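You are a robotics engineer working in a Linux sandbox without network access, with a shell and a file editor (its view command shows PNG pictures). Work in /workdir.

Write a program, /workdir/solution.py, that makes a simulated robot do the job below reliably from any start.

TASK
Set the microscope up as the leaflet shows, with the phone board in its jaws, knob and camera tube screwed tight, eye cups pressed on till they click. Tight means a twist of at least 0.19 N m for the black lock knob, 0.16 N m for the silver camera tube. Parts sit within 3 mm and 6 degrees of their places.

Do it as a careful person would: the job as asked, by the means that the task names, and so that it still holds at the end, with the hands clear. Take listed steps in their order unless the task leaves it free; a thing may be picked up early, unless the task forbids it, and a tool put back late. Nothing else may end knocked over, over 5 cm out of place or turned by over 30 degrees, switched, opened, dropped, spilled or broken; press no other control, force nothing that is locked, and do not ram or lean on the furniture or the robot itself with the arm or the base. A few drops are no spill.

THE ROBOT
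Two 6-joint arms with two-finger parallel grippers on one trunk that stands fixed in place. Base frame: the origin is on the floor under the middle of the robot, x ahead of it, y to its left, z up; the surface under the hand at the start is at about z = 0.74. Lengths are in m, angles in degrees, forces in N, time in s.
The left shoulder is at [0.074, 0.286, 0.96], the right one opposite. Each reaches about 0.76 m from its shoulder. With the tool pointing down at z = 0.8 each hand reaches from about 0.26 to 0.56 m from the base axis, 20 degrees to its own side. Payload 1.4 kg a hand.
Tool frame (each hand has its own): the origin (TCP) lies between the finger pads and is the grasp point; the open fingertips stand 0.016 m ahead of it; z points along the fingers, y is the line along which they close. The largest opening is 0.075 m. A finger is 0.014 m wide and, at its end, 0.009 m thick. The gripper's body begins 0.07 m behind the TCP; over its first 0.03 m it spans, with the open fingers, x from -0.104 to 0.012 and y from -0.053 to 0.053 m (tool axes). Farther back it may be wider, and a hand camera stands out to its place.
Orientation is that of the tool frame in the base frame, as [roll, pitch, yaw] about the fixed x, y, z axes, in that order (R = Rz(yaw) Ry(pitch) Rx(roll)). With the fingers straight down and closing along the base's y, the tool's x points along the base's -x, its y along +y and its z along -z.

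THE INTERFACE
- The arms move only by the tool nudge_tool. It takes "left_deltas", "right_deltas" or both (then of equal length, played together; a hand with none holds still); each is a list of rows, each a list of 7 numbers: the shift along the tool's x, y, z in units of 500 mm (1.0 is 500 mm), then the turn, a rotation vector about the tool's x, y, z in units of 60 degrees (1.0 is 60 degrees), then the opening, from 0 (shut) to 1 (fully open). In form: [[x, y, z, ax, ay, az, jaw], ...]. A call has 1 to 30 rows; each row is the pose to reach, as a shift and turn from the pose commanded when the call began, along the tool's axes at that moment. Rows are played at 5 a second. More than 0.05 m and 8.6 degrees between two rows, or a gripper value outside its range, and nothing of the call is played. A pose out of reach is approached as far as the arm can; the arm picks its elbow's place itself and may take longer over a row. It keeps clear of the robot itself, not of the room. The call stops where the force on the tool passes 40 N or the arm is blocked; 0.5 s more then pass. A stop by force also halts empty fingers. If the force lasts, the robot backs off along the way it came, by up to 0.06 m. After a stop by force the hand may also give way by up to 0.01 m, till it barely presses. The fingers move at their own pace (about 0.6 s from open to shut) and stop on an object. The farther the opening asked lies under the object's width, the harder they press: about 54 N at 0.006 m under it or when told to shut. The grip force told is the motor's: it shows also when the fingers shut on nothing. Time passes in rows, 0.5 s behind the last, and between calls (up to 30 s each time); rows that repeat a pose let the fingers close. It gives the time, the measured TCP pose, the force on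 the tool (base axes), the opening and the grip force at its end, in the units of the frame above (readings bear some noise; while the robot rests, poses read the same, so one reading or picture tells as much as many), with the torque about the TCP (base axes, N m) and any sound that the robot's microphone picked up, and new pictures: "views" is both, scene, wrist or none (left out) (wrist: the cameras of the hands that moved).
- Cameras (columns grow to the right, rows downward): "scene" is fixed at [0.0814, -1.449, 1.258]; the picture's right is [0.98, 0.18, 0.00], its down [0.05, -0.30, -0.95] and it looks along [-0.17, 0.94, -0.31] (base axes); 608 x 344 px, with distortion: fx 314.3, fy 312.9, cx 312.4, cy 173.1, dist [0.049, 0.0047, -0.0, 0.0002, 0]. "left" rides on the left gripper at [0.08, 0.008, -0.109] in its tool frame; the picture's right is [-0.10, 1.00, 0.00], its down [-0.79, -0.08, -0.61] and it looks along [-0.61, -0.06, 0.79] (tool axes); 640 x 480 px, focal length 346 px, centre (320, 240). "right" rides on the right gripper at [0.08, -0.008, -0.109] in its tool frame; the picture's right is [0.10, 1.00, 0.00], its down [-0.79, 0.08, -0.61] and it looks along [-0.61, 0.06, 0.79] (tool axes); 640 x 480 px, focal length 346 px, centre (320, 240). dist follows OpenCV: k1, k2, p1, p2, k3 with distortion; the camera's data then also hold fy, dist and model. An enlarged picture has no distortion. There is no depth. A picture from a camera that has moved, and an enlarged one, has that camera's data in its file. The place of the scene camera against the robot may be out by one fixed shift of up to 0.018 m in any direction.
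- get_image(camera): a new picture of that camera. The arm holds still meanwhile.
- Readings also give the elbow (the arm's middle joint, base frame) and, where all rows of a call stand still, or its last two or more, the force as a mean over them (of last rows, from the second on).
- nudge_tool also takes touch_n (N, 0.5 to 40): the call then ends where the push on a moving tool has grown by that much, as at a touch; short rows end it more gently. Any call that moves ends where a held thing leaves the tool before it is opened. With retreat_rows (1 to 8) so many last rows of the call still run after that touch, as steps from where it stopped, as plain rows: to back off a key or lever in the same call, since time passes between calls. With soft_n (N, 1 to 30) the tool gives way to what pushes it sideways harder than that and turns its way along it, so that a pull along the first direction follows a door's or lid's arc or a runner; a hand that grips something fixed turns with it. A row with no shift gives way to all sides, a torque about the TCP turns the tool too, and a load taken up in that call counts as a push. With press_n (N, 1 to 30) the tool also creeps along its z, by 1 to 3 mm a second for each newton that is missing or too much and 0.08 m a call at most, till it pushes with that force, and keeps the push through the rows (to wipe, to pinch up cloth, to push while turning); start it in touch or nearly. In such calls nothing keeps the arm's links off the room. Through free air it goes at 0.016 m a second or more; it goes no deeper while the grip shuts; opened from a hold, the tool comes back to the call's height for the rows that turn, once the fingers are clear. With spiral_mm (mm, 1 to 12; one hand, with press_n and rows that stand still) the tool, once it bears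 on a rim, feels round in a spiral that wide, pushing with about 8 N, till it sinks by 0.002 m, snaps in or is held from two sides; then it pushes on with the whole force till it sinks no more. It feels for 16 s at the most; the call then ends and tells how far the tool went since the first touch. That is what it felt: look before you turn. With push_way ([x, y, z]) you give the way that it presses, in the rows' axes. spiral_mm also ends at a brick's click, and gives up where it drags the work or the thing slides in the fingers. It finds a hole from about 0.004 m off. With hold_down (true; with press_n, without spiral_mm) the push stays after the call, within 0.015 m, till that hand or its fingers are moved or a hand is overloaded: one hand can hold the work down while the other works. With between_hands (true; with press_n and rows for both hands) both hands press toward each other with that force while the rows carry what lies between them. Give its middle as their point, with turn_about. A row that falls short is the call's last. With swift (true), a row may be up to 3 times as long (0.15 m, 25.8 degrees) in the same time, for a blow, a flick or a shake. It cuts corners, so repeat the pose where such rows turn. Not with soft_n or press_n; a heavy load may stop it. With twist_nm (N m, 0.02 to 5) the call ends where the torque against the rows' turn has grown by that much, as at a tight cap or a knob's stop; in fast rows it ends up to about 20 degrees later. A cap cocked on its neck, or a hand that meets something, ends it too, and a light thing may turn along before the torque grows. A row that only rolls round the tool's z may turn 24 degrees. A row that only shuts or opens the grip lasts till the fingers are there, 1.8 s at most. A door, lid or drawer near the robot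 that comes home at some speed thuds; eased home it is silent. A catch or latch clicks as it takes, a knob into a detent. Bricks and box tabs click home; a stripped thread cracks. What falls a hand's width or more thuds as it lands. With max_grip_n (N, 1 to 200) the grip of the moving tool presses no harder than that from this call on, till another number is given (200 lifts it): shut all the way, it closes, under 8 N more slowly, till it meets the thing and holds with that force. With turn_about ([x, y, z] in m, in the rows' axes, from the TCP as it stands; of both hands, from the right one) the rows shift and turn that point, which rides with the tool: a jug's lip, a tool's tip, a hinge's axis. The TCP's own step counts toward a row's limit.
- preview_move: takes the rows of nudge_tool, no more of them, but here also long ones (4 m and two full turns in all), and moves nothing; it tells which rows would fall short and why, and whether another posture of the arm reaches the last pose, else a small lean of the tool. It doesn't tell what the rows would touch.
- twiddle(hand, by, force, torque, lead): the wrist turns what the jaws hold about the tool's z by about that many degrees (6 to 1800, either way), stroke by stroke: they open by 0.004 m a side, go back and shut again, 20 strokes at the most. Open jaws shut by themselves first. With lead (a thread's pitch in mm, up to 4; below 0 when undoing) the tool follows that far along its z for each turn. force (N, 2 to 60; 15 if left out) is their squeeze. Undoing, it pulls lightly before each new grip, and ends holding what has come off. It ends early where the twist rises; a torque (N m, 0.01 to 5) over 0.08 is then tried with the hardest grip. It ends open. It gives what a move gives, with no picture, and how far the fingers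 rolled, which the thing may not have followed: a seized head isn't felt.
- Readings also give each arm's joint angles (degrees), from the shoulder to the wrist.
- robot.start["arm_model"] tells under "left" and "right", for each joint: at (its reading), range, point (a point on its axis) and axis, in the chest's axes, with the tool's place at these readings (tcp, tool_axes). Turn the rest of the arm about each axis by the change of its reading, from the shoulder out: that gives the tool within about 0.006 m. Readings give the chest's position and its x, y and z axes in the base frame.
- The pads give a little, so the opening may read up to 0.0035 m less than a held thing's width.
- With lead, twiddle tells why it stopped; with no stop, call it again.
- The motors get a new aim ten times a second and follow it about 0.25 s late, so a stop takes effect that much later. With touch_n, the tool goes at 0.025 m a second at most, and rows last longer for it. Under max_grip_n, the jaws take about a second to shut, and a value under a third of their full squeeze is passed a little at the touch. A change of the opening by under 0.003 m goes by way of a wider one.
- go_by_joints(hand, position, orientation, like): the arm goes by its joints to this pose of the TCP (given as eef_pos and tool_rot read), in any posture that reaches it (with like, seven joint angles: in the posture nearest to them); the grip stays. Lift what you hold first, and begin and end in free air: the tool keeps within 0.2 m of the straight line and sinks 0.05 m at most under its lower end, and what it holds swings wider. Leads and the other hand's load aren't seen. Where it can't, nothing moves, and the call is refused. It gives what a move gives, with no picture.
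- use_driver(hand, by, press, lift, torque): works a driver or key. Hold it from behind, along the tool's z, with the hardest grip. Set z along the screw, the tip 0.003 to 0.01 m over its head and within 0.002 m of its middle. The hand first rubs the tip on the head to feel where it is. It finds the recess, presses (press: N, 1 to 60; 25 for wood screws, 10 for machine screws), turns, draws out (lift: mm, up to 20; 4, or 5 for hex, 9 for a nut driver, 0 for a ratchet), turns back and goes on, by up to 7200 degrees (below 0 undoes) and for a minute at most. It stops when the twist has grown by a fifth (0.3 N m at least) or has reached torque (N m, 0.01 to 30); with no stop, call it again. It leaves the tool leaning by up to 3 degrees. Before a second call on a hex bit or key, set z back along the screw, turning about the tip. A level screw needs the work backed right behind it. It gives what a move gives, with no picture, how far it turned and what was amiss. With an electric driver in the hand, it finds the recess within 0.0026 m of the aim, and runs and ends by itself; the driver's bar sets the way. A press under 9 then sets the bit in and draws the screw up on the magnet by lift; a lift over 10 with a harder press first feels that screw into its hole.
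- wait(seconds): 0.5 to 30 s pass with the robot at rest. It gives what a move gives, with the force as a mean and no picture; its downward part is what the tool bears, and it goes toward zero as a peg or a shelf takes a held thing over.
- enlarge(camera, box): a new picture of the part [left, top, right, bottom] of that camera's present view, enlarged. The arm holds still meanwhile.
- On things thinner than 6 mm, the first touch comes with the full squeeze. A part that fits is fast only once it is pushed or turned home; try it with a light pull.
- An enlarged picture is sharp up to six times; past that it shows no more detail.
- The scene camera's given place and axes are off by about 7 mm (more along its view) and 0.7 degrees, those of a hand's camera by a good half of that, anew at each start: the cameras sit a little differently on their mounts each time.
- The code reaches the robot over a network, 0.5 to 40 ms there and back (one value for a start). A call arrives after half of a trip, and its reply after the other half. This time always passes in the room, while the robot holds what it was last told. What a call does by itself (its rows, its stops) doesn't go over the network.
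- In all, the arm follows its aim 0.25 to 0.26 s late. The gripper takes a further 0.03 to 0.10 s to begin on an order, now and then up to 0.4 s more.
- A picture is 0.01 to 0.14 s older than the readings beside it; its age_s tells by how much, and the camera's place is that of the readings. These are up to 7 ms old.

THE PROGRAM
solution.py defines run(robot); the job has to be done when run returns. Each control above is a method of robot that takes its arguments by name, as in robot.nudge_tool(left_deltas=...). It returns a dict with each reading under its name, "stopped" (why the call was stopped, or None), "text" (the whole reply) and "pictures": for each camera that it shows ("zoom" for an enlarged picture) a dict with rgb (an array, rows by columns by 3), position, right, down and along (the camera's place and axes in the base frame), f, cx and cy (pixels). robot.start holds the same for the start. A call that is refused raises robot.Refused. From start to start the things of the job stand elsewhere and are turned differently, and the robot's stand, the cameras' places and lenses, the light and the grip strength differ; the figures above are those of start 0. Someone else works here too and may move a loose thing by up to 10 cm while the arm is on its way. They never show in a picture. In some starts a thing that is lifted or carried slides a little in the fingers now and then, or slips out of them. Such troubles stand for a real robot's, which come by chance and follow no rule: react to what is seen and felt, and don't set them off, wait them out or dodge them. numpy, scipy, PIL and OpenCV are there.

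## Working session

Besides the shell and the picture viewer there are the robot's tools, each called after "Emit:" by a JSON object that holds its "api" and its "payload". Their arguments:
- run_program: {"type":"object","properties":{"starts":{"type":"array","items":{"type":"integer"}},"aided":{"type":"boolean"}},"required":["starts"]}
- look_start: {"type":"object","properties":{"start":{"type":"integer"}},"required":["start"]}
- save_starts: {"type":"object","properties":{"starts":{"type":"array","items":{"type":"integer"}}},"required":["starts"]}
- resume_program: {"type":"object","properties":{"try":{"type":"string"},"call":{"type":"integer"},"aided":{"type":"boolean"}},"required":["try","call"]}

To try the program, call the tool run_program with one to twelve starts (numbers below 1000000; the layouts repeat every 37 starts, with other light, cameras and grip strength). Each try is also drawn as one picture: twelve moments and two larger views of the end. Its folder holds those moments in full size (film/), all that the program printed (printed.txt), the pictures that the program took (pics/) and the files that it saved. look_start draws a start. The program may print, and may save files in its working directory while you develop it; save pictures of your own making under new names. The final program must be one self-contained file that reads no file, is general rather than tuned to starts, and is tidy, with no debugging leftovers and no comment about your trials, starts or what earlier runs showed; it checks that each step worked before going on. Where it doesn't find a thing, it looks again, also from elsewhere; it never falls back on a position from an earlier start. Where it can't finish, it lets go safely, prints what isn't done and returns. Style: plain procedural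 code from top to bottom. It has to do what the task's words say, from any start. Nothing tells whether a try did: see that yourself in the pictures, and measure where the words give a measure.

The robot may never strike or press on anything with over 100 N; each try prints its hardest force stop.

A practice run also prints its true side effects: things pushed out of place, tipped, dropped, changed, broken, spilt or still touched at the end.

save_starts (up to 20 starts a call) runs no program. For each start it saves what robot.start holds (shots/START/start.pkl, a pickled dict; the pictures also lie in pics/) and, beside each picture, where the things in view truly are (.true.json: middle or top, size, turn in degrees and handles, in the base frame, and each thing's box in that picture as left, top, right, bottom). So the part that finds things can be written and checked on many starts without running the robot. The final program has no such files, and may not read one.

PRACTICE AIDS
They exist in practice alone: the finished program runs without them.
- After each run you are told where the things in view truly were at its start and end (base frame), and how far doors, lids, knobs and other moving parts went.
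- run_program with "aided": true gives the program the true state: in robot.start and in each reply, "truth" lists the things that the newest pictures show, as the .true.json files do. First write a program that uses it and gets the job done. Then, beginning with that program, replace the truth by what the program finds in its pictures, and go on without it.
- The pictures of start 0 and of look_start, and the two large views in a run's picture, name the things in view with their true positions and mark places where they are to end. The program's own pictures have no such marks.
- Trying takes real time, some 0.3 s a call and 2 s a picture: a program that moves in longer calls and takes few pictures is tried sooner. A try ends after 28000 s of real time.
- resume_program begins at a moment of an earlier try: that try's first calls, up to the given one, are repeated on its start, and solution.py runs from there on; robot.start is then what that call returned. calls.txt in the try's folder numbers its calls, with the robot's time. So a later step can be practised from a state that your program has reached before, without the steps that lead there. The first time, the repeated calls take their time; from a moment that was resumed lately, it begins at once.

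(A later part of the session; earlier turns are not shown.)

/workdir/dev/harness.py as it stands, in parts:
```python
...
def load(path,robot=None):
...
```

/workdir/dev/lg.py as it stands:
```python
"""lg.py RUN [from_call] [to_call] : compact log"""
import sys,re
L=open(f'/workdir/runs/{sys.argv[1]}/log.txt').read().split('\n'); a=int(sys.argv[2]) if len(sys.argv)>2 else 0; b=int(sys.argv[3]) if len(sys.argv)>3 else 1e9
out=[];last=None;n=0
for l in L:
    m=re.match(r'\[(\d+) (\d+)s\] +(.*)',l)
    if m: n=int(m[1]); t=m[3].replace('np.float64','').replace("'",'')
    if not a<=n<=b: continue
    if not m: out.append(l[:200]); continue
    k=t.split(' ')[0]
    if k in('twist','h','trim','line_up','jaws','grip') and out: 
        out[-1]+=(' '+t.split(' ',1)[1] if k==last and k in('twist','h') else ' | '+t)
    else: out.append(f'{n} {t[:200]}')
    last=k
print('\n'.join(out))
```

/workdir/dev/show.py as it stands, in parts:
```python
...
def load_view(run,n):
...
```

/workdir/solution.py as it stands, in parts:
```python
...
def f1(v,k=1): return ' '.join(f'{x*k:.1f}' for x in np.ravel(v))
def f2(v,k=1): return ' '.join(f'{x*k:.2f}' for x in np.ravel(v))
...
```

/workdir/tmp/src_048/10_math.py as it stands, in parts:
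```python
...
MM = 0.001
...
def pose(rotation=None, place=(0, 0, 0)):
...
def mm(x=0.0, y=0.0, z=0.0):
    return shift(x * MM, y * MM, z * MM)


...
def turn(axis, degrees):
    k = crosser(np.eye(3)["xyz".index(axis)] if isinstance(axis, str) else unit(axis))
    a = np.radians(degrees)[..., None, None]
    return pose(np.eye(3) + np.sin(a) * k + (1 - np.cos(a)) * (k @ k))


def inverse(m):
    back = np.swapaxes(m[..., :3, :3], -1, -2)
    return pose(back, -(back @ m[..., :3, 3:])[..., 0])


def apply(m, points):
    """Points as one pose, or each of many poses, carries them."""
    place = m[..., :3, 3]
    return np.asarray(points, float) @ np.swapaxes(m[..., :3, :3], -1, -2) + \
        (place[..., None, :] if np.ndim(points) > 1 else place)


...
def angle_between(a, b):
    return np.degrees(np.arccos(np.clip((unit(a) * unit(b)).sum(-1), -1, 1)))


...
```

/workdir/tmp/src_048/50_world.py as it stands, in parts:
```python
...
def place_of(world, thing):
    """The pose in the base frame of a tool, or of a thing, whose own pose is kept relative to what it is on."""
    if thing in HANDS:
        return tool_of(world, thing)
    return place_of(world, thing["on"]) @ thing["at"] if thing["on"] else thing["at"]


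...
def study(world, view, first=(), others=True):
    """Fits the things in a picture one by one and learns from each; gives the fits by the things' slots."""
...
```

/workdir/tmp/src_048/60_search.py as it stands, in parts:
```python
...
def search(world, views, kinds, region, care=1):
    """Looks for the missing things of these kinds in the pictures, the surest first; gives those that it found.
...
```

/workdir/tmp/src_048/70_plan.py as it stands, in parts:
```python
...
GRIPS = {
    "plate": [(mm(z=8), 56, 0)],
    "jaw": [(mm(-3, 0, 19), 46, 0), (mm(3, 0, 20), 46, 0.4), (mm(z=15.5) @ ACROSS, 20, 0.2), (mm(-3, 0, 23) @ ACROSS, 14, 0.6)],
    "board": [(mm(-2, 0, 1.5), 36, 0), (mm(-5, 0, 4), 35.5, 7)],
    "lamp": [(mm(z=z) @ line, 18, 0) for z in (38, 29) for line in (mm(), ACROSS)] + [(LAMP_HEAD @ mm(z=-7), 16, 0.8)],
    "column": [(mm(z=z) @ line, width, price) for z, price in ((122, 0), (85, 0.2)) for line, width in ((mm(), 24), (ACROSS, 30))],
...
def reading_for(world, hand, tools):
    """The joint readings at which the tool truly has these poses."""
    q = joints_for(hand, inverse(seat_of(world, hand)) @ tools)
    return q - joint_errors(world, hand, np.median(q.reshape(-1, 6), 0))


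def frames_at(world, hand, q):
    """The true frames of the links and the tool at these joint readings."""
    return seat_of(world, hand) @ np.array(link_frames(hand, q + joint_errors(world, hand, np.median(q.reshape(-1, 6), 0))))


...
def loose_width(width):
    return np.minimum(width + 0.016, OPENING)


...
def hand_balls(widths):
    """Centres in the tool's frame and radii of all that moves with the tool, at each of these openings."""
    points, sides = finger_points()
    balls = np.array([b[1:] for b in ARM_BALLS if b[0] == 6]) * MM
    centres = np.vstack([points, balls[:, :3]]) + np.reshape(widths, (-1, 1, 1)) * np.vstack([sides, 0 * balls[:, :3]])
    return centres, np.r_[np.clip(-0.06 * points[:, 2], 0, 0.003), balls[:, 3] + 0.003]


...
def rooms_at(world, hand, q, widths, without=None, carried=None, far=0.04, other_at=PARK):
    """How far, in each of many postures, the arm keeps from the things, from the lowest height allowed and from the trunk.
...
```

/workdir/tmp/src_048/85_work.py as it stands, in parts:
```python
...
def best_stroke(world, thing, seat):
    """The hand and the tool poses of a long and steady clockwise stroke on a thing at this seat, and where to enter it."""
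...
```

View /workdir/tmp/a.png

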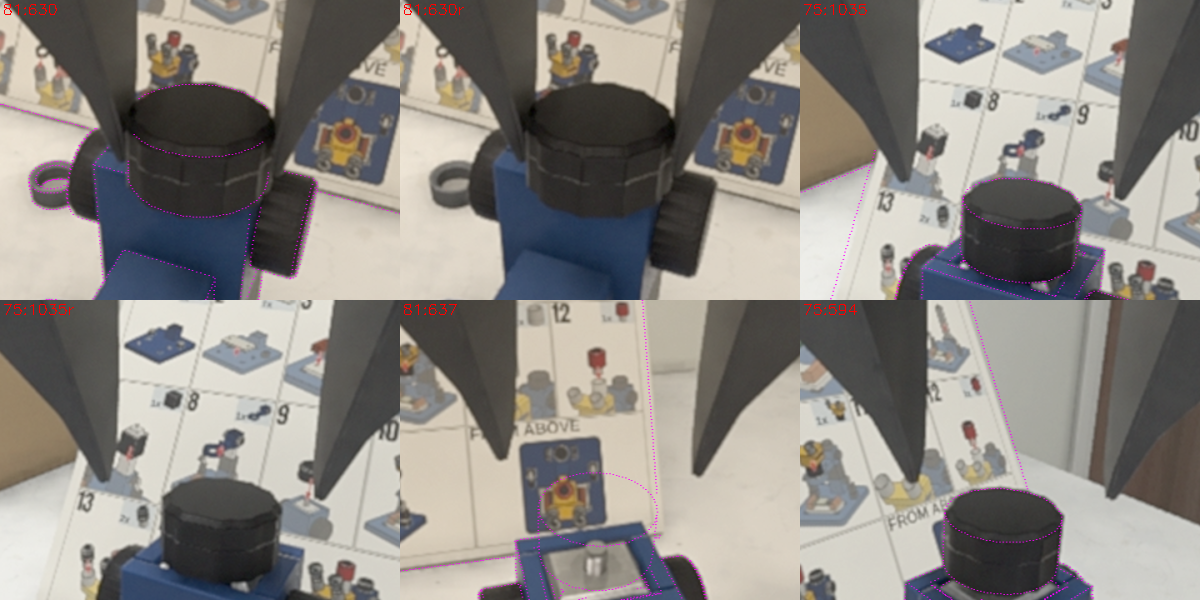

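```bash
cd /workdir; sed -n 1,135p src/70_plan.py
```

```text
# ----------------------------------------------------------------------------------------------
# Planning: room for the arm, ways through the air, grasps, and stops on the way to change the grip
# ----------------------------------------------------------------------------------------------

OPENING = 0.075
PARK = np.array([-62.0, -38.0, 135.0, 22.0, 90.0, 0.0])
TRUNK = [block(132, 422, 0, 852, "black"), drum(42, 835, 1700, "black", mm(-30))] + \
    [drum(57, 835, 1015, "black", mm(48, y)) for y in (300, -300)]
# Rows of balls (x, y, z, radius, the finger that it goes with) round the left hand, which the robot keeps off its trunk.
GUARD_BALLS = np.vstack([np.linspace((110, -9, -123, 28, 0), (108, 26, -124, 28, 0), 3)] + [
    np.linspace(*ends, 4) * [1, side, 1, 1, side] for side in (1, -1) for ends in (
        ((-65, 10, -86, 81, 0), (-31, 11, -77, 81, 0)), ((-67, 37, -117, 54, 0), (-20, 36, -117, 54, 0)),
        ((-9, 1, 22, 37, 1), (7, 27, -62, 37, 1)), ((-87, 19, -53, 48, 1), (-1, 14, -24, 48, 1)))])
# Balls (link, x, y, z, radius) that enclose the arm, the gripper's body and the camera.
ARM_BALLS = [(1, 0, 0, z, 55) for z in (130, 200, 264)] + [(2, x, 0, 60, 50) for x in (60, 120, 180, 245)] + \
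    [(4, 0, 0, z, 42) for z in (0, 35)] + [(6, -44, 0, z, 40) for z in (-130, -105)] + \
    [(6, x, y, -82, 24) for x in (-84, -58, -32, -7) for y in (-38, -13, 13, 38)] + \
    [(6, x, y, -66, 6) for x in (-101, 9) for y in (-54, 54)] + [(6, 80, 0, -114, 28), (6, 50, 0, -122, 20), (6, 20, 0, -125, 20)]
# The room that a finger takes up: at each z of the tool, how far back along x it reaches and how thick it is.
FINGER_STEPS = ((16.3, -7, 7), (10, -7, 8), (4.6, -36, 9), (-4, -36, 9), (-13.3, -51, 15), (-23, -51, 16), (-33.7, -74, 21), (-48, -88, 22), (-60, -88, 22))
# Where the fingers may close on a thing: a pose between them whose y is the line of closing, the width and a price.
ACROSS = turn("z", 90)
GRIPS = {
    "plate": [(mm(z=8), 56, 0)],
    "jaw": [(mm(-3, 0, 19), 46, 0), (mm(3, 0, 20), 46, 0.4), (mm(z=15.5) @ ACROSS, 20, 0.2), (mm(-3, 0, 23) @ ACROSS, 14, 0.6)],
    "board": [(mm(-2, 0, 1.5), 36, 0), (mm(-5, 0, 4), 35.5, 7)],
    "lamp": [(mm(z=z) @ line, 18, 0) for z in (38, 29) for line in (mm(), ACROSS)] + [(LAMP_HEAD @ mm(z=-7), 16, 0.8)],
    "column": [(mm(z=z) @ line, width, price) for z, price in ((122, 0), (85, 0.2)) for line, width in ((mm(), 24), (ACROSS, 30))],
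    "sleeve": [(mm(z=36), 40, 0), (mm(z=36) @ ACROSS, 46, 0)],
    "arm": [(mm(z=38), 40.2, 0)] + [(mm(0, y, 11) @ ACROSS, 30, price) for y, price in ((-33, 0.3), (-38, 0.3), (-49, 1.5), (-58, 3))],
    "knob": [(mm(z=13), 36.6, 0)],
    "body": [(mm(0, y, z) @ ACROSS, 56, 0.025 * y) for y, z in ((0, 72), (10, 72), (22, 72), (29, 76))],
    "tube": [(mm(z=21), 33.8, 0)],
    "camera": [(mm(z=41), 42, 0)],
    "eyepiece": [(mm(z=38), 30, 0)],
    "cup": [(mm(z=11), 34, 0)],
}
BACK_OFF = 0.045
NEVER = 1e3
# A way to have a thing at a station: with which hand and grasp, whether that is the present hold, and if its room is checked.
LINK = np.dtype([("stop", "i4"), ("hand", "i4"), ("grasp", "i4"), ("tool", "f4", (4, 4)), ("width", "f4"), ("opening", "f4"),
                 ("price", float), ("held", bool), ("skewed", bool), ("sure", bool)])


def reading_for(world, hand, tools):
    """The joint readings at which the tool truly has these poses."""
    q = joints_for(hand, inverse(seat_of(world, hand)) @ tools)
    return q - joint_errors(world, hand, np.median(q.reshape(-1, 6), 0))


def frames_at(world, hand, q):
    """The true frames of the links and the tool at these joint readings."""
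    return seat_of(world, hand) @ np.array(link_frames(hand, q + joint_errors(world, hand, np.median(q.reshape(-1, 6), 0))))


def held_by(world, hand):
    return next((thing for thing in world["things"] if thing["on"] == hand), None)


def loose_width(width):
    return np.minimum(width + 0.016, OPENING)


@functools.cache
def finger_points():
    """Points on the skin of the shut fingers, and to which side each goes as they open."""
    points = np.array([(x, y, z) for z, back, thick in FINGER_STEPS for y in (0.6, thick)
                       for x in np.linspace(back, 6.5, int((6.5 - back) / 15) + 2)]) * MM
    return np.vstack([points, points * [1, -1, 1]]), np.repeat([[0, 0.5, 0], [0, -0.5, 0]], len(points), 0)


def hand_balls(widths):
    """Centres in the tool's frame and radii of all that moves with the tool, at each of these openings."""
    points, sides = finger_points()
    balls = np.array([b[1:] for b in ARM_BALLS if b[0] == 6]) * MM
    centres = np.vstack([points, balls[:, :3]]) + np.reshape(widths, (-1, 1, 1)) * np.vstack([sides, 0 * balls[:, :3]])
    return centres, np.r_[np.clip(-0.06 * points[:, 2], 0, 0.003), balls[:, 3] + 0.003]


def arm_balls(frames, widths, carried=None):
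    """Centres in the base frame and radii for the whole arm, with points of a carried thing, in many postures."""
    centres, radii = hand_balls(widths)
    links = [b for b in ARM_BALLS if b[0] < 6]
    parts = [apply(frames[b[0]], np.array([b[1:4]]) * MM) for b in links] + [apply(frames[6], centres)]
    radii = np.r_[[b[4] * MM + 0.005 for b in links], radii]
    if carried is not None:
        parts.append(apply(frames[6], carried))
        radii = np.r_[radii, np.zeros(len(carried))]
    return np.concatenate(parts, 1), radii


def trunk_room(hand, q, widths):
    """How far the hand keeps out of the zone round the trunk that the robot does not let it enter."""
    tools = forward(hand, q)
    room, some = np.full(len(q), 0.1), np.flatnonzero(tools[:, 0, 3] < 0.4)
    centres = GUARD_BALLS[:, :3] * MM + np.broadcast_to(widths, len(q))[some, None, None] * np.outer(GUARD_BALLS[:, 4], [0, 0.5, 0])
    distances = solid_distance({"solids": [piece["solid"] for piece in TRUNK]}, apply(tools[some], centres * [1, SIDE[hand], 1]))
    room[some] = (distances - GUARD_BALLS[:, 3] * MM).min(1, initial=0.1)
    return room


def rooms_at(world, hand, q, widths, without=None, carried=None, far=0.04, other_at=PARK):
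    """How far, in each of many postures, the arm keeps from the things, from the lowest height allowed and from the trunk.

    The loose column falls at a touch, so all but the fingers give it a wider berth."""
    centres, radii = arm_balls(frames_at(world, hand, q), widths, carried)
    spots, sizes = centres.reshape(-1, 3), np.tile(radii, len(q))
    room = np.full(len(spots), far)
    low, high = np.float32(spots.T - sizes - far), np.float32(spots.T + sizes + far)

    def within(points, margin=0.0):
        (x0, y0, _), (x1, y1, z1) = np.float32(points.min(0) - margin), np.float32(points.max(0) + margin)
        return np.flatnonzero((low[2] < z1) & (high[0] > x0) & (low[0] < x1) & (high[1] > y0) & (low[1] < y1))

    others, other_radii = arm_balls(frames_at(world, HANDS[hand == "left"], other_at[None]), OPENING)
    near = within(others[0], 0.11)
    for centre, size in zip(others[0, other_radii > 0.03], other_radii[other_radii > 0.03]) if len(near) else ():
        room[near] = np.minimum(room[near], norm(spots[near] - centre) - sizes[near] - size - 0.05)
    for thing in present(world):
        if thing is not without and thing["on"] not in HANDS:
            at, shape, berth = place_of(world, thing), thing["shape"], 0.02 * (thing["kind"] == "column" and not thing["on"])
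            near = within(apply(at, shape["corners"]), berth)
            if len(near):
                gaps = solid_distance(shape, apply(inverse(at), spots[near])) - sizes[near]
                room[near] = np.minimum(room[near], gaps - berth * (sizes[near] > 0.005))
    trunk = trunk_room(hand, q, widths)
    return np.c_[room.reshape(len(q), -1).min(1), (centres[..., 2] - radii).min(1) - world["floor"], np.where(trunk > 0, 3 * trunk, trunk)]


def room_at(*where, **options):
    return rooms_at(*where, **options).min(1)
```

```bash
cd /workdir; sed -n '/^def grasps_of/,/^def /p' src/70_plan.py; cat dev/why.py | head -20; ls runs/048_start75 | grep -E "^v(59|60)"; sed -n '/^def load_view/,/^def /p' dev/show.py
```

```text
def grasps_of(kind):
    """Tool poses in a thing's frame at which the hand can hold it, with their widths and prices; a cup is best pressed from above."""
    tools, widths, prices = [], [], []
    for grip, width, price in GRIPS[kind]:
        for flip in (0, 180)[:1 + (KINDS[kind][1] == 1)]:
            for short, extra in ((0, 0), (5, 0.15), (9, 0.4), (11.5, 0.7), (13.5, 1.2)):
                tools.append(grip @ turn("z", flip) @ turn("y", np.arange(0, 360, 7.5)) @ mm(z=-short))
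                widths += [width * MM] * 48
                prices += [price + extra] * 48
    tools, widths, prices = np.concatenate(tools), np.array(widths), np.array(prices)
    room = own_room(shape_of(kind), tools, loose_width(widths), (0, 0.015, 0.03))
    free = (own_room(shape_of(kind), tools, widths, [0]) > 0) & (room > 0.0035)
    prices += (kind == "cup") * (tools[:, 2, 2] > -0.6) * (6 + 4 * tools[:, 2, 2])
    return tools[free], widths[free], (prices + np.maximum(1.4 - 200 * room, 0))[free]


def station(at, host=None, travel=0.0, way=UP, toll=0.0, twist=0):
"""why.py STATE STEP : why is there no move"""
import sys; sys.path.insert(0,'/workdir/dev')
from harness import *
from collections import Counter
def blockers(w,thing,hand,stops,L):
    outs=np.array([stops[k]['way']*(stops[k]['travel']+.02) for k in L['stop']]); c=Counter()
    wide=L['opening']
    bad={}
    for name,P,least in (('at',L['tool'],.0015),('out',pose(None,outs)@L['tool'],.005),('back',L['tool']@shift(z=-BACK_OFF),.005)):
        q=reading_for(w,hand,P); bad['lim']=bad.get('lim',False)|(slack_of(q)<2); bad['trunk']=bad.get('trunk',False)|(3*trunk_room(hand,q,wide)<least)
        C,r=arm_balls(frames_at(w,hand,q),wide); bad['table']=bad.get('table',False)|((C[...,2]-TABLE-r).min(1)<least)
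        for t in present(w):
            if t is not thing: bad[t['kind']]=bad.get(t['kind'],False)|((solid_distance(t['shape'],apply(inverse(place_of(w,t)),C))-r).min(1)<least)
    return Counter('+'.join(k for k in bad if bad[k][i]) or 'ok' for i in range(len(L))).most_common(40)
def why(w,step):
    kind=step[0]; goals=seat_stations(w,kind,free_seats(w,*step[:3]),step[3]*MM)
    for thing in [t for t in w['things'] if t['kind']==kind and not t['fitted']]:
        print(kind,f1(middle_of(w,thing),1e3),'tilt',f1(angle_between(place_of(w,thing)[:3,2],UP)),'yaw',f1(heading(place_of(w,thing))),'base',f1(present(w,'base')[0]['at'][:2,3],1e3),f1(heading(present(w,'base')[0]['at'])))
        g,wd,gp=grasps_of(kind); stops=[station(place_of(w,thing),travel=thing['sunk'])]+goals
        L=np.concatenate(links_at(w,thing,stops,0,g,wd)+[skewed_links(w,thing,g,wd)])
v59.pkl
v594.pkl
v596.pkl
v605.pkl
def load_view(run,n):
    v,things,w=pickle.load(open(f'/workdir/runs/{run}/v{n}.pkl','rb'))
    v['tones']=cv2.GaussianBlur(tones_of(v['rgb'].astype(np.float32)),(0,0),.7)
    by={t['slot']:t for t in things}
    for t in things:
        t['shape']=shape_of(t['kind'])
        if isinstance(t['on'],int): t['on']=by[t['on']]
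    w['things']=things
    return v,w
def overlay(v,w,up=2,box=(160,110,480,350),lines=True):
```

```bash
cd /workdir; cat > dev/strk.py <<'E'
import sys; sys.path.insert(0,'/workdir/dev')
from show import *
run,n,kind=sys.argv[1:4]
v,w=load_view(run,n)
t=[t for t in w['things'] if t['kind']==kind][0]; host=t['on']
seat=(mm(z=145) if kind=='knob' else mm(0,20,89))
home=place_of(w,host)@seat
hand,tools,entry=best_stroke(w,t,home)
g=inverse(home)@tools[0]
print(hand,len(tools),entry,'grasp pos',f1(g[:3,3],1e3),'z',f2(g[:3,2]),'x',f2(g[:3,0]))
wd=GRIPS[kind][0][1]*MM
q=reading_for(w,hand,tools)
print('open ',f1(rooms_at(w,hand,q,loose_width(wd),t,far=.01)[:,0],1e3))
print('shut ',f1(rooms_at(w,hand,q,wd,t,far=.01)[:,0],1e3))
print('q0',f1(q[0]),'q-1',f1(q[-1]))
c,r=hand_balls(wd); p=apply(g,c[0]); print('lowest',f1(p[np.argsort(p[:,2])[:6]].ravel(),1e3))
if len(sys.argv)>4:
  R={r[0]:r for r in pickle.load(open(f'runs/{run}/rec.pkl','rb'))}
  for c in sys.argv[4:]:
    T=frames_at(w,hand,np.array(R[int(c)][3])[None])[6,0]
    print(c,'off',f1((T[:3,3]-(home@turn('z',-3)@g)[:3,3]),1e3),'w',f1(R[int(c)][7],1e3))
E
python dev/strk.py 048_start75 596 knob 599 600 608 609 625 626 641 642; python dev/lg.py 048_start86 | grep STROKE; python dev/lg.py 048_start77 | grep STROKE; sed -n '/^def own_room/,/^def /p' src/70_plan.py
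```

```text
420 STROKE left 16 tilt 38
587 STROKE right 15 tilt 46
360 STROKE right 18 tilt 30
574 STROKE right 24 tilt 14
def own_room(shape, tools, openings, backs):
    """How far the hand keeps from a thing at tool poses in the thing's frame, and so far back from them."""
    centres, radii = hand_balls(openings)
    radii[:len(finger_points()[0])] = 0
    return np.min([(solid_distance(shape, apply(tools @ shift(z=-back), centres)) - radii).min(1) for back in backs], 0)


@functools.cache
def grasps_of(kind):Traceback (most recent call last):
  File "/workdir/dev/strk.py", line 10, in <module>
    print(hand,len(tools),entry,'grasp pos',f1(g[:3,3],1e3),'z',f2(g[:3,2]),'x',f2(g[:3,0]))
                                            ^^
NameError: name 'f1' is not defined
```

```bash
cd /workdir; sed -i 's/^from show import \*/from show import *\nfrom harness import f1,f2/' dev/strk.py; python dev/strk.py 048_start75 596 knob 599 600 608 609 625 626 641 642; for s in 86 77 74 73; do n=$(python dev/lg.py 048_start$s | grep STROKE | head -1 | cut -d' ' -f1); python dev/strk.py 048_start$s $n knob | head -3; done
```

```text
right 18 10 grasp pos 5.5 0.0 20.1 z -0.61 -0.00 -0.79 x 0.79 -0.00 -0.61
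open  7.7 7.5 6.8 5.9 4.9 4.1 3.8 3.8 3.8 4.1 4.6 5.1 5.3 5.2 4.8 4.3 3.9 3.9
shut  4.0 4.0 3.9 3.9 3.9 3.3 2.3 2.2 2.4 3.0 3.7 3.9 3.9 3.9 3.9 3.2 2.5 2.2
q0 5.3 58.3 32.4 84.0 50.9 -83.9 q-1 20.3 38.0 69.8 47.8 118.8 51.1
lowest 0.7 -25.3 3.3 0.7 -18.9 3.3 0.7 18.9 3.3 0.7 25.3 3.3 4.5 -26.3 8.2 4.5 -18.9 8.2
599 off -1.8 3.3 -4.7 w 52.9
600 off -0.6 3.5 -2.3 w 39.8
608 off 1.4 3.9 -3.0 w 52.8
609 off 1.0 3.4 -0.2 w 36.4
625 off 4.2 5.5 1.5 w 52.6
626 off 0.8 4.9 -0.8 w 39.7
641 off -2.1 3.0 -2.6 w 52.8
642 off 1.7 2.9 -0.5 w 36.8
left 16 9 grasp pos -4.7 -2.7 20.1 z 0.53 0.30 -0.79 x -0.69 -0.40 -0.61
open  4.7 5.9 6.8 7.5 7.8 7.5 6.9 5.9 4.7 3.8 3.7 3.7 3.9 4.1 4.4 4.8
shut  3.8 3.8 3.8 3.8 3.8 3.8 3.8 3.8 3.8 3.5 2.5 2.3 2.6 3.2 3.7 3.7
right 18 10 grasp pos 4.3 1.2 20.8 z -0.48 -0.13 -0.87 x 0.84 0.22 -0.50
open  6.4 7.1 7.5 7.5 7.2 6.4 5.2 4.3 4.3 4.3 4.4 4.5 5.0 5.5 5.8 5.5 5.0 4.5
shut  4.2 4.2 4.2 4.2 4.2 4.3 4.3 3.1 2.5 2.7 2.5 3.0 3.7 4.3 4.4 4.3 3.7 3.0
right 20 11 grasp pos 2.2 0.6 21.7 z -0.25 -0.07 -0.97 x 0.93 0.25 -0.26
open  6.9 7.8 8.4 8.0 7.0 6.0 5.2 5.1 5.1 5.1 5.1 5.1 5.3 5.8 6.2 6.1 5.5 5.1 5.1 5.1
shut  5.1 5.1 5.1 5.1 5.1 5.0 4.0 3.3 3.6 4.3 3.5 3.4 3.9 4.6 5.1 4.6 3.9 3.4 3.5 4.2
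right 24 1 grasp pos 0.0 0.0 22.0 z 0.00 -0.00 -1.00 x -0.50 -0.87 -0.00
open  6.4 6.6 6.4 6.4 6.4 6.7 7.5 8.4 9.1 8.4 7.5 6.8 6.4 6.4 6.4 6.6 6.4 6.4 6.5 6.9 7.4 6.9 6.6 6.4
shut  5.6 6.2 5.6 5.0 4.8 5.4 6.4 6.4 6.4 6.4 6.4 5.5 4.8 5.0 5.6 6.2 5.7 4.9 4.9 5.5 6.1 5.5 4.9 4.9
```

```bash
cd /workdir; cat > dev/thr.py <<'E'
import sys,glob,subprocess,re; sys.path.insert(0,'/workdir/dev')
from show import *
from harness import f1,f2
kind=sys.argv[1]
for run in sorted(glob.glob('runs/04[678]_start*')):
    name=run.split('/')[1]
    o=subprocess.run(['python','dev/lg.py',name],capture_output=True,text=True).stdout.splitlines()
    i=[j for j,l in enumerate(o) if re.search(r'MOVE %s \(\w+, \([\d.]+\), goal'%kind,l)]
    if not i: continue
    i=i[-1]; tilt=re.search(r'tilt, (\d+)',o[i]).group(1)
    j=next(j for j in range(i,len(o)) if '| h ' in o[j]); c=int(o[j].split()[0])
    k=next(k for k in range(j,len(o)) if 'follow 45' in o[k]); ce=int(o[k].split()[0])
    vs=sorted(int(f.split('/v')[1][:-4]) for f in glob.glob(run+'/v*.pkl')); 
    if not vs: continue
    n=min(x for x in vs if x>ce)
    n0=max(x for x in vs if x<c)
    v0,w0=load_view(name,n0); t0=[t for t in w0['things'] if t['kind']==kind][0]; hand=t0['on']
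    v,w=load_view(name,n)
    host=[t for t in w['things'] if t['kind']==('column' if kind=='knob' else 'body')][0]
    seat=place_of(w,host)@(mm(z=152) if kind=='knob' else mm(0,20,93))
    R={r[0]:r for r in pickle.load(open(run+'/rec.pkl','rb'))}
    s=f"{name[1:3]}{name[9:]} t{tilt}"
    for cc in (c,c+1):
        T=frames_at(w,hand,np.array(R[cc][3])[None])[6,0]@t0['at']
        d=pose(seat[:3,:3]).T[:3,:3]@(T[:3,3]-seat[:3,3])
        s+=f" | n{len(R[cc][2])} {f1(d,1e3)} a{angle_between(T[:3,2],seat[:3,2]):.1f} w{R[cc][7]*1e3:.1f}"
    print(s)
E
python dev/thr.py knob
```

```text
4620 t9 | n4 0.3 -0.3 0.6 a0.4 w36.2 | n11 1.4 0.4 0.5 a0.7 w36.2
4621 t23 | n4 0.0 -0.6 1.9 a0.3 w36.3 | n8 -1.3 -1.2 1.8 a0.4 w36.3
4622 t36 | n4 -0.6 -0.1 0.5 a0.3 w35.9 | n10 -1.9 0.5 0.4 a0.2 w35.9
4623 t23 | n4 0.4 -0.5 0.7 a0.2 w36.2 | n7 -1.4 -0.9 0.5 a0.1 w36.2
4624 t1 | n4 -1.0 1.2 1.7 a0.5 w35.9 | n16 0.4 -1.0 1.4 a0.4 w35.9
4625 t9 | n4 0.3 -0.4 0.5 a0.4 w36.8 | n11 1.1 0.1 0.9 a0.6 w36.8
4626 t36 | n4 -1.6 2.0 0.8 a0.7 w36.1 | n11 -1.2 2.2 0.5 a0.5 w36.1
4627 t9 | n4 -0.7 0.0 0.4 a0.5 w36.3 | n10 0.8 1.4 0.5 a1.0 w36.3
4628 t0 | n4 0.6 -0.4 0.4 a0.2 w36.1 | n16 -0.0 -1.8 0.4 a0.2 w36.1
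4629 t1 | n4 0.8 -0.5 -0.5 a0.4 w36.6 | n5 1.9 -0.2 0.1 a0.4 w36.6
4631 t1 | n4 -0.3 1.2 -0.3 a0.7 w36.1 | n16 0.6 0.1 0.4 a0.5 w36.1
4732 t0 | n4 0.7 0.2 0.6 a0.1 w36.0 | n16 1.2 -0.2 1.1 a0.7 w36.0
4733 t1 | n4 -0.6 -0.3 -0.2 a0.1 w36.0 | n4 -0.6 1.3 0.0 a0.2 w36.0
4734 t30 | n4 0.6 -0.3 0.5 a0.3 w36.0 | n10 -1.5 0.2 0.5 a0.5 w36.0
4735 t0 | n4 -0.5 0.3 -0.8 a0.4 w36.2 | n16 0.8 1.1 -1.0 a0.4 w36.2
4736 t0 | n4 -0.3 0.2 -0.0 a0.4 w35.8 | n10 -1.8 0.4 -0.4 a0.2 w35.8
4739 t1 | n4 -0.0 -0.3 -0.2 a0.3 w36.5 | n5 0.8 0.2 -0.8 a0.3 w36.5
4740 t23 | n4 0.4 -1.5 1.4 a0.2 w36.4 | n8 -1.4 -0.7 0.7 a0.2 w36.4
4745 t15 | n4 0.3 1.4 -0.2 a0.6 w36.8 | n4 -0.8 0.7 -0.2 a0.8 w36.8
4749 t35 | n4 0.2 -0.0 1.2 a0.5 w36.4 | n7 0.0 1.4 0.3 a0.3 w36.4
4750 t8 | n4 1.0 1.3 0.1 a0.7 w36.1 | n12 2.6 -1.0 0.1 a0.7 w36.1
4751 t7 | n4 0.8 1.0 -0.3 a0.3 w36.4 | n4 1.8 0.8 -0.2 a0.4 w36.4
4752 t1 | n4 -0.4 1.0 0.1 a0.2 w36.0 | n16 0.9 0.1 0.3 a0.2 w36.0
4873 t0 | n4 1.0 -0.2 1.5 a0.3 w36.6 | n13 -2.4 2.1 0.3 a0.7 w36.6
4874 t16 | n4 0.2 -1.1 0.5 a0.2 w36.0 | n8 -1.5 -1.7 0.1 a0.1 w36.0
4875 t36 | n4 0.1 0.2 0.9 a0.3 w36.7 | n10 -2.2 -0.3 0.6 a0.4 w36.7
4877 t23 | n4 0.4 -1.1 0.9 a0.4 w36.0 | n8 -1.1 -0.7 0.9 a0.4 w36.0
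4878 t1 | n4 0.5 0.6 0.7 a0.3 w36.1 | n6 1.4 1.4 1.2 a0.7 w36.1
4879 t15 | n4 -0.0 -0.4 0.5 a0.4 w36.3 | n13 -1.0 -0.0 0.3 a0.3 w36.3
4880 t0 | n4 -0.5 -0.3 -0.7 a0.1 w36.8 | n16 1.7 0.6 -0.2 a0.5 w36.8
4881 t22 | n5 -1.1 1.2 1.9 a0.6 w36.3 | n6 -0.9 3.6 1.9 a1.3 w36.3
4883 t0 | n4 0.9 0.9 1.4 a0.7 w36.4 | n8 3.1 -0.6 0.9 a0.7 w36.4
4884 t22 | n4 0.3 -0.5 0.4 a0.4 w36.0 | n8 0.3 0.1 0.6 a0.3 w36.0
4886 t35 | n4 1.0 0.1 1.3 a0.7 w36.9 | n7 1.0 0.7 0.6 a0.6 w36.9
4888 t7 | n4 0.3 0.3 1.5 a4.8 w36.0 | n4 1.7 1.1 1.2 a4.8 w36.0
```

```bash
cd /workdir; sed -n '/^def study(/,/^def study_f/p;/^def stack_under/,/^def /p;/^def loosen/,/^def /p;/^def suppose/,/^def /p;/^def scene_of/,/^def /p' src/50_world.py | head -130; cat > dev/thr2.py <<'E'
import sys,glob,subprocess,re,copy; sys.path.insert(0,'/workdir/dev')
from show import *
from harness import f1,f2
for run in sorted(glob.glob('runs/04[678]_start*')):
    name=run.split('/')[1]
    o=subprocess.run(['python','dev/lg.py',name],capture_output=True,text=True).stdout.splitlines()
    i=[j for j,l in enumerate(o) if re.search(r'MOVE knob \(\w+, \([\d.]+\), goal',l)]
    if not i: continue
    i=i[-1]; tilt=re.search(r'tilt, (\d+)',o[i]).group(1)
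    j=next(j for j in range(i,len(o)) if '| h ' in o[j]); c=int(o[j].split()[0])
    vs=sorted(int(f.split('/v')[1][:-4]) for f in glob.glob(run+'/v*.pkl'))
    if not vs: continue
    n0=max(x for x in vs if x<c); s=f"{name[1:3]}{name[9:]} t{tilt}"; ref=None
    for kinds in (('column','base'),('column','base','arm'),('column','base','arm','knob')):
        v,w=load_view(name,n0); T={t['kind']:t for t in w['things']}
        f=study(w,v,[T[k] for k in kinds])
        d=(inverse(place_of(w,T['column'])@mm(z=152))@place_of(w,T['knob']))[:3,3]
        if ref is None: ref=d
        else: s+=f" | {f1(d-ref,1e3)} fit {f.get(T[kinds[-1]]['slot'],{}) and round(f[T[kinds[-1]]['slot']]['fit'],2)}"
    print(s)
E
python dev/thr2.py
```

```text
def stack_under(thing):
    """A thing, what it is on, and so on down."""
    return [thing] + (stack_under(thing["on"]) if thing["on"] and thing["on"] not in HANDS else [])


def middle_of(world, thing):
def suppose(world, thing, at, spread):
    """Takes in that a thing must be near this pose, as far as the spread, in the pose's axes, says."""
    motion = np.zeros((6, len(world["spread"])))
    motion[:, slots(thing)] = np.eye(6)
    before = world["spread"][slots(thing), slots(thing)]
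    learn(world, motion, np.linalg.inv(spread), before @ np.linalg.solve(before + spread, to_twist(inverse(thing["at"]) @ at)))


def loosen(world, thing, *sizes):
def loosen(world, thing, *sizes):
    """Admits that a thing may have moved by so much."""
    spread = upright_spread(thing["shape"], place_of(world, thing), *sizes)
    world["spread"][slots(thing), slots(thing)] += spread


def note_joints(world, hand, q):
def scene_of(world, view, things):
    """These things, then the hand that took the picture and the robot's trunk, in the axes of the camera."""
    back, tool = inverse(view["camera"]), inverse(mount_of(world, view["hand"]))
    return [(thing["shape"], back @ place_of(world, thing)) for thing in things] + \
        [(fingers_at(round(view["width"] / MM * 10)), tool), (palm_shape(), tool), (trunk_shape(), back)]


def in_sight(view, shape, at):
def study(world, view, first=(), others=True):
    """Fits the things in a picture one by one and learns from each; gives the fits by the things' slots."""
    hand, fits = view["hand"], {}
    view["camera"] = camera_of(world, hand)
    things = [t for t in present(world) if in_sight(view, t["shape"], inverse(view["camera"]) @ place_of(world, t))]
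    distance = [norm(middle_of(world, t) - view["camera"][:3, 3]) for t in things]
    wanted = [k for k, t in enumerate(things) if t in first]
    rest = [k for k in np.argsort(distance) if others and k not in wanted and distance[k] < 0.5 and
            things[k]["kind"] in LANDMARKS and things[k]["on"] not in HANDS]
    for k in sorted(wanted + rest[:5], key=lambda k: -things[k]["shape"]["radius"]):
        thing, scene = things[k], scene_of(world, view, things)
        motion = motion_of(world, thing) - adjoint(inverse(scene[k][1])) @ camera_motion(world, hand)
        spread = motion @ world["spread"] @ motion.T + np.eye(6) * 1e-12
        fit = match(view, scene, k, spread)
        if others and k in wanted and belied(fit) and thing["on"] not in HANDS:
            wider = match(view, scene, k, 9 * spread)
            if believable(wider) and wider["fit"] > max(0.55, fit["fit"] + 0.1):
                fit, drift = wider, slots(world[hand], DRIFT)
                world["spread"][drift, drift] += np.diag(3 * DRIFT_SD ** 2)
                loosen(world, thing, *((0.5, 0.5, 0.5, 0.5) if thing["on"] else (5, 0.1, 0.1, 4)))
        fits[thing["slot"]] = fit
        if believable(fit) and (k in wanted or fit["surprise"] < 3.5):
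            learn(world, motion, fit["information"], fit["moved"])
            view["camera"] = camera_of(world, hand)
    return fits


def believable(fit):
    return fit is not None and fit["fit"] > 0.45 and fit["surprise"] < 6 and fit["length"] > 50


def belied(fit):
    """Whether enough of a thing's place shows to tell that it is not there."""
    return fit is not None and fit["length"] > 50 and not believable(fit)


def study_fingers(world, view):
4620 t9 | 0.1 -0.1 0.3 fit 0.59 | 0.0 -0.1 0.2 fit 0.63
4621 t23 | 0.1 0.0 0.1 fit 0.63 | 0.2 -0.2 0.1 fit 0.73
4622 t36 | 0.0 0.0 0.0 fit 0.7 | 0.0 0.1 0.0 fit 0.79
4623 t23 | 0.0 0.0 0.0 fit 0.6 | 0.1 -0.1 0.1 fit 0.76
4624 t1 | -0.0 -0.0 -0.0 fit 0.6 | -0.0 -0.1 -0.0 fit 0.59
4625 t9 | 0.1 -0.1 0.3 fit 0.64 | 0.2 -0.2 0.3 fit 0.71
4626 t36 | 0.0 0.0 0.0 fit 0.63 | 0.1 -0.2 -0.0 fit 0.75
4627 t9 | -0.0 0.0 0.0 fit 0.61 | -0.0 0.0 -0.0 fit 0.67
4628 t0 | 0.0 -0.0 0.0 fit 0.64 | 0.1 0.0 0.0 fit 0.71
4629 t1 | -0.0 -0.0 -0.0 fit 0.56 | -0.2 -0.1 -0.2 fit 0.63
4631 t1 | -0.0 -0.0 -0.0 fit 0.49 | -0.1 -0.1 -0.2 fit 0.5
4732 t0 | -0.0 -0.0 -0.0 fit 0.57 | -0.1 -0.0 -0.1 fit 0.56
4733 t1 | 0.0 0.0 0.0 fit 0.55 | 0.2 -0.2 -0.3 fit 0.64
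4734 t30 | 0.0 -0.0 0.0 fit 0.7 | 0.1 -0.5 0.3 fit 0.77
4735 t0 | -0.0 -0.0 -0.0 fit 0.58 | 0.5 0.3 -0.3 fit 0.52
4736 t0 | 0.0 0.0 0.0 fit 0.59 | 0.1 0.1 -0.1 fit 0.58
4739 t1 | 0.0 0.0 0.0 fit 0.46 | -0.0 -0.0 0.0 fit 0.63
4740 t23 | 0.0 0.0 0.0 fit 0.61 | 0.1 -0.1 0.1 fit 0.75
4745 t15 | 0.0 0.0 0.0 fit 0.72 | -0.0 0.0 0.1 fit 0.48
4749 t35 | 0.0 0.0 0.0 fit 0.68 | -0.2 -0.1 0.1 fit 0.84
4750 t8 | 0.0 0.0 0.0 fit 0.57 | -0.0 -0.0 -0.0 fit 0.48
4751 t7 | 0.0 0.0 0.0 fit 0.65 | -0.1 -0.1 -0.0 fit 0.56
4752 t1 | 0.0 0.0 0.0 fit 0.49 | -0.1 -0.1 -0.1 fit 0.59
4873 t0 | 0.0 0.0 0.0 fit 0.55 | 0.1 0.1 -0.1 fit 0.59
4874 t16 | 0.0 -0.0 0.0 fit 0.6 | 0.0 -0.1 0.1 fit 0.64
4875 t36 | 0.0 0.0 0.0 fit 0.65 | 0.0 -0.0 0.0 fit 0.82
4877 t23 | -0.0 0.0 0.0 fit 0.64 | 0.1 -0.1 0.1 fit 0.75
4878 t1 | 0.0 0.1 0.1 fit 0.51 | 0.1 0.1 0.1 fit 0.54
4879 t15 | 0.0 0.1 0.1 fit 0.64 | 0.1 0.1 0.1 fit 0.69
4880 t0 | -0.0 -0.0 -0.0 fit 0.51 | -0.1 -0.1 -0.1 fit 0.58
4881 t22 | 0.1 -0.1 0.4 fit 0.7 | 0.2 -0.4 0.5 fit 0.64
4883 t0 | -0.0 -0.0 -0.0 fit 0.53 | -0.1 0.1 -0.2 fit 0.58
4884 t22 | -0.0 -0.0 0.1 fit 0.65 | 0.0 -0.0 0.1 fit 0.67
4886 t35 | 0.0 0.0 0.0 fit 0.65 | -0.2 -0.1 0.0 fit 0.79
4888 t7 | 0.0 0.0 0.0 fit 0.65 | -0.4 -0.7 -1.2 fit 0.53
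```

```bash
cd /workdir; sed -n '/^def main/,$p' dev/harness.py; cat dev/stub.sh; cat dev/ed.py; ls runs/048_start81 | grep -E "^[vsf](6[23].|7)\.pkl"; sed -n 626,634p runs/048_start81/calls.txt
```

```text
def main(robot,state=None,first=0,last=99,extra=None,skip=(),cap=4300,prep=None):
    global R
    CAP[0]=cap
    R=Wrap(robot); hooks()
    try:
        if state:
            R.n,w=load(state,R)
            if robot.start['clock']<1:
                R.n=0; hear(w,robot.start); [w[h].update(adrift=True,aim=w[h]['read'],jaw=1.) for h in HANDS]
            if prep: prep(w)
        else:
            w=new_world(R)
            try: G['survey'](w)
            except Trouble as e: say('FAILED survey',e); print('FAILED survey',e); w['floor']=TABLE; [t.update(lost=False,at=shift(2,2,0)) for t in w['things'] if t['lost'] and t['kind'] in PARTS]
            dump(w,'s0'); say('STATE s0 missing',[t['kind'] for t in w['things'] if t['lost']])
        for i,step in list(enumerate(STEPS))[first:last]:
            if i in skip: continue
            need={'board':'jaw','arm':'sleeve','knob':'arm'}.get(step[0],step[1])
            if need!='base' and not all(t['fitted'] for t in w['things'] if t['kind']==need): continue
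            try: G['do_step'](w,*step); dump(w,f's{i+1}'); say(f'STATE s{i+1} after',step[0])
            except Exception as e:
                dump(w,f'f{i}'); say('FAILED',step[0],repr(e) if isinstance(e,Trouble) else traceback.format_exc()); print('FAILED',step[0],repr(e)[:80])
                w['floor']=TABLE
                for t in w['things']:
                    if t['lost'] and t['kind']==step[0]: t.update(lost=False,on=None,at=shift(2,2,0))
                try: G['stand_clear'](w)
                except Exception: say(traceback.format_exc())
                dump(w,f's{i+1}'); say(f'STATE s{i+1} after failed',step[0])
        try: [G['travel'](w,h,PARK) for h in HANDS]
        except Trouble: pass
        if extra: extra(w)
    except Capped: say('CAPPED'); print('CAPPED'); dump(w,'capped')
    except Exception:
        say(traceback.format_exc()); print(traceback.format_exc()[-120:])
    pickle.dump(R.rec,open('rec.pkl','wb')); pickle.dump(R.truth,open('truth.pkl','wb'))
#!/bin/bash
# stub.sh "args" : dev solution
printf "import sys; sys.path.insert(0,'/workdir/dev')\nimport harness\ndef run(robot): harness.main(robot,$1)\n" > /workdir/solution.py
import os,sys
def sub(p,a,b):
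    p=os.path.join('/workdir',p); s=open(p).read()
    if s.count(a)<1: print('NOT FOUND',p,a[:70]); sys.exit(1)
    open(p,'w').write(s.replace(a,b))
def cut(p,a,b,new):
    p=os.path.join('/workdir',p); s=open(p).read(); i=s.index(a); j=s.index(b,i+1) if b else len(s)
    open(p,'w').write(s[:i]+new+s[j:])
f7.pkl
s7.pkl
v622.pkl
v624.pkl
v628.pkl
v630.pkl
v637.pkl
v639.pkl
626 1608.7 s nudge_tool
627 1611.3 s nudge_tool
628 1612.3 s nudge_tool
629 1618.5 s nudge_tool
630 1619.4 s nudge_tool
631 1621.7 s nudge_tool
632 1623.0 s nudge_tool
633 1624.6 s nudge_tool
634 1626.4 s nudge_tool
```

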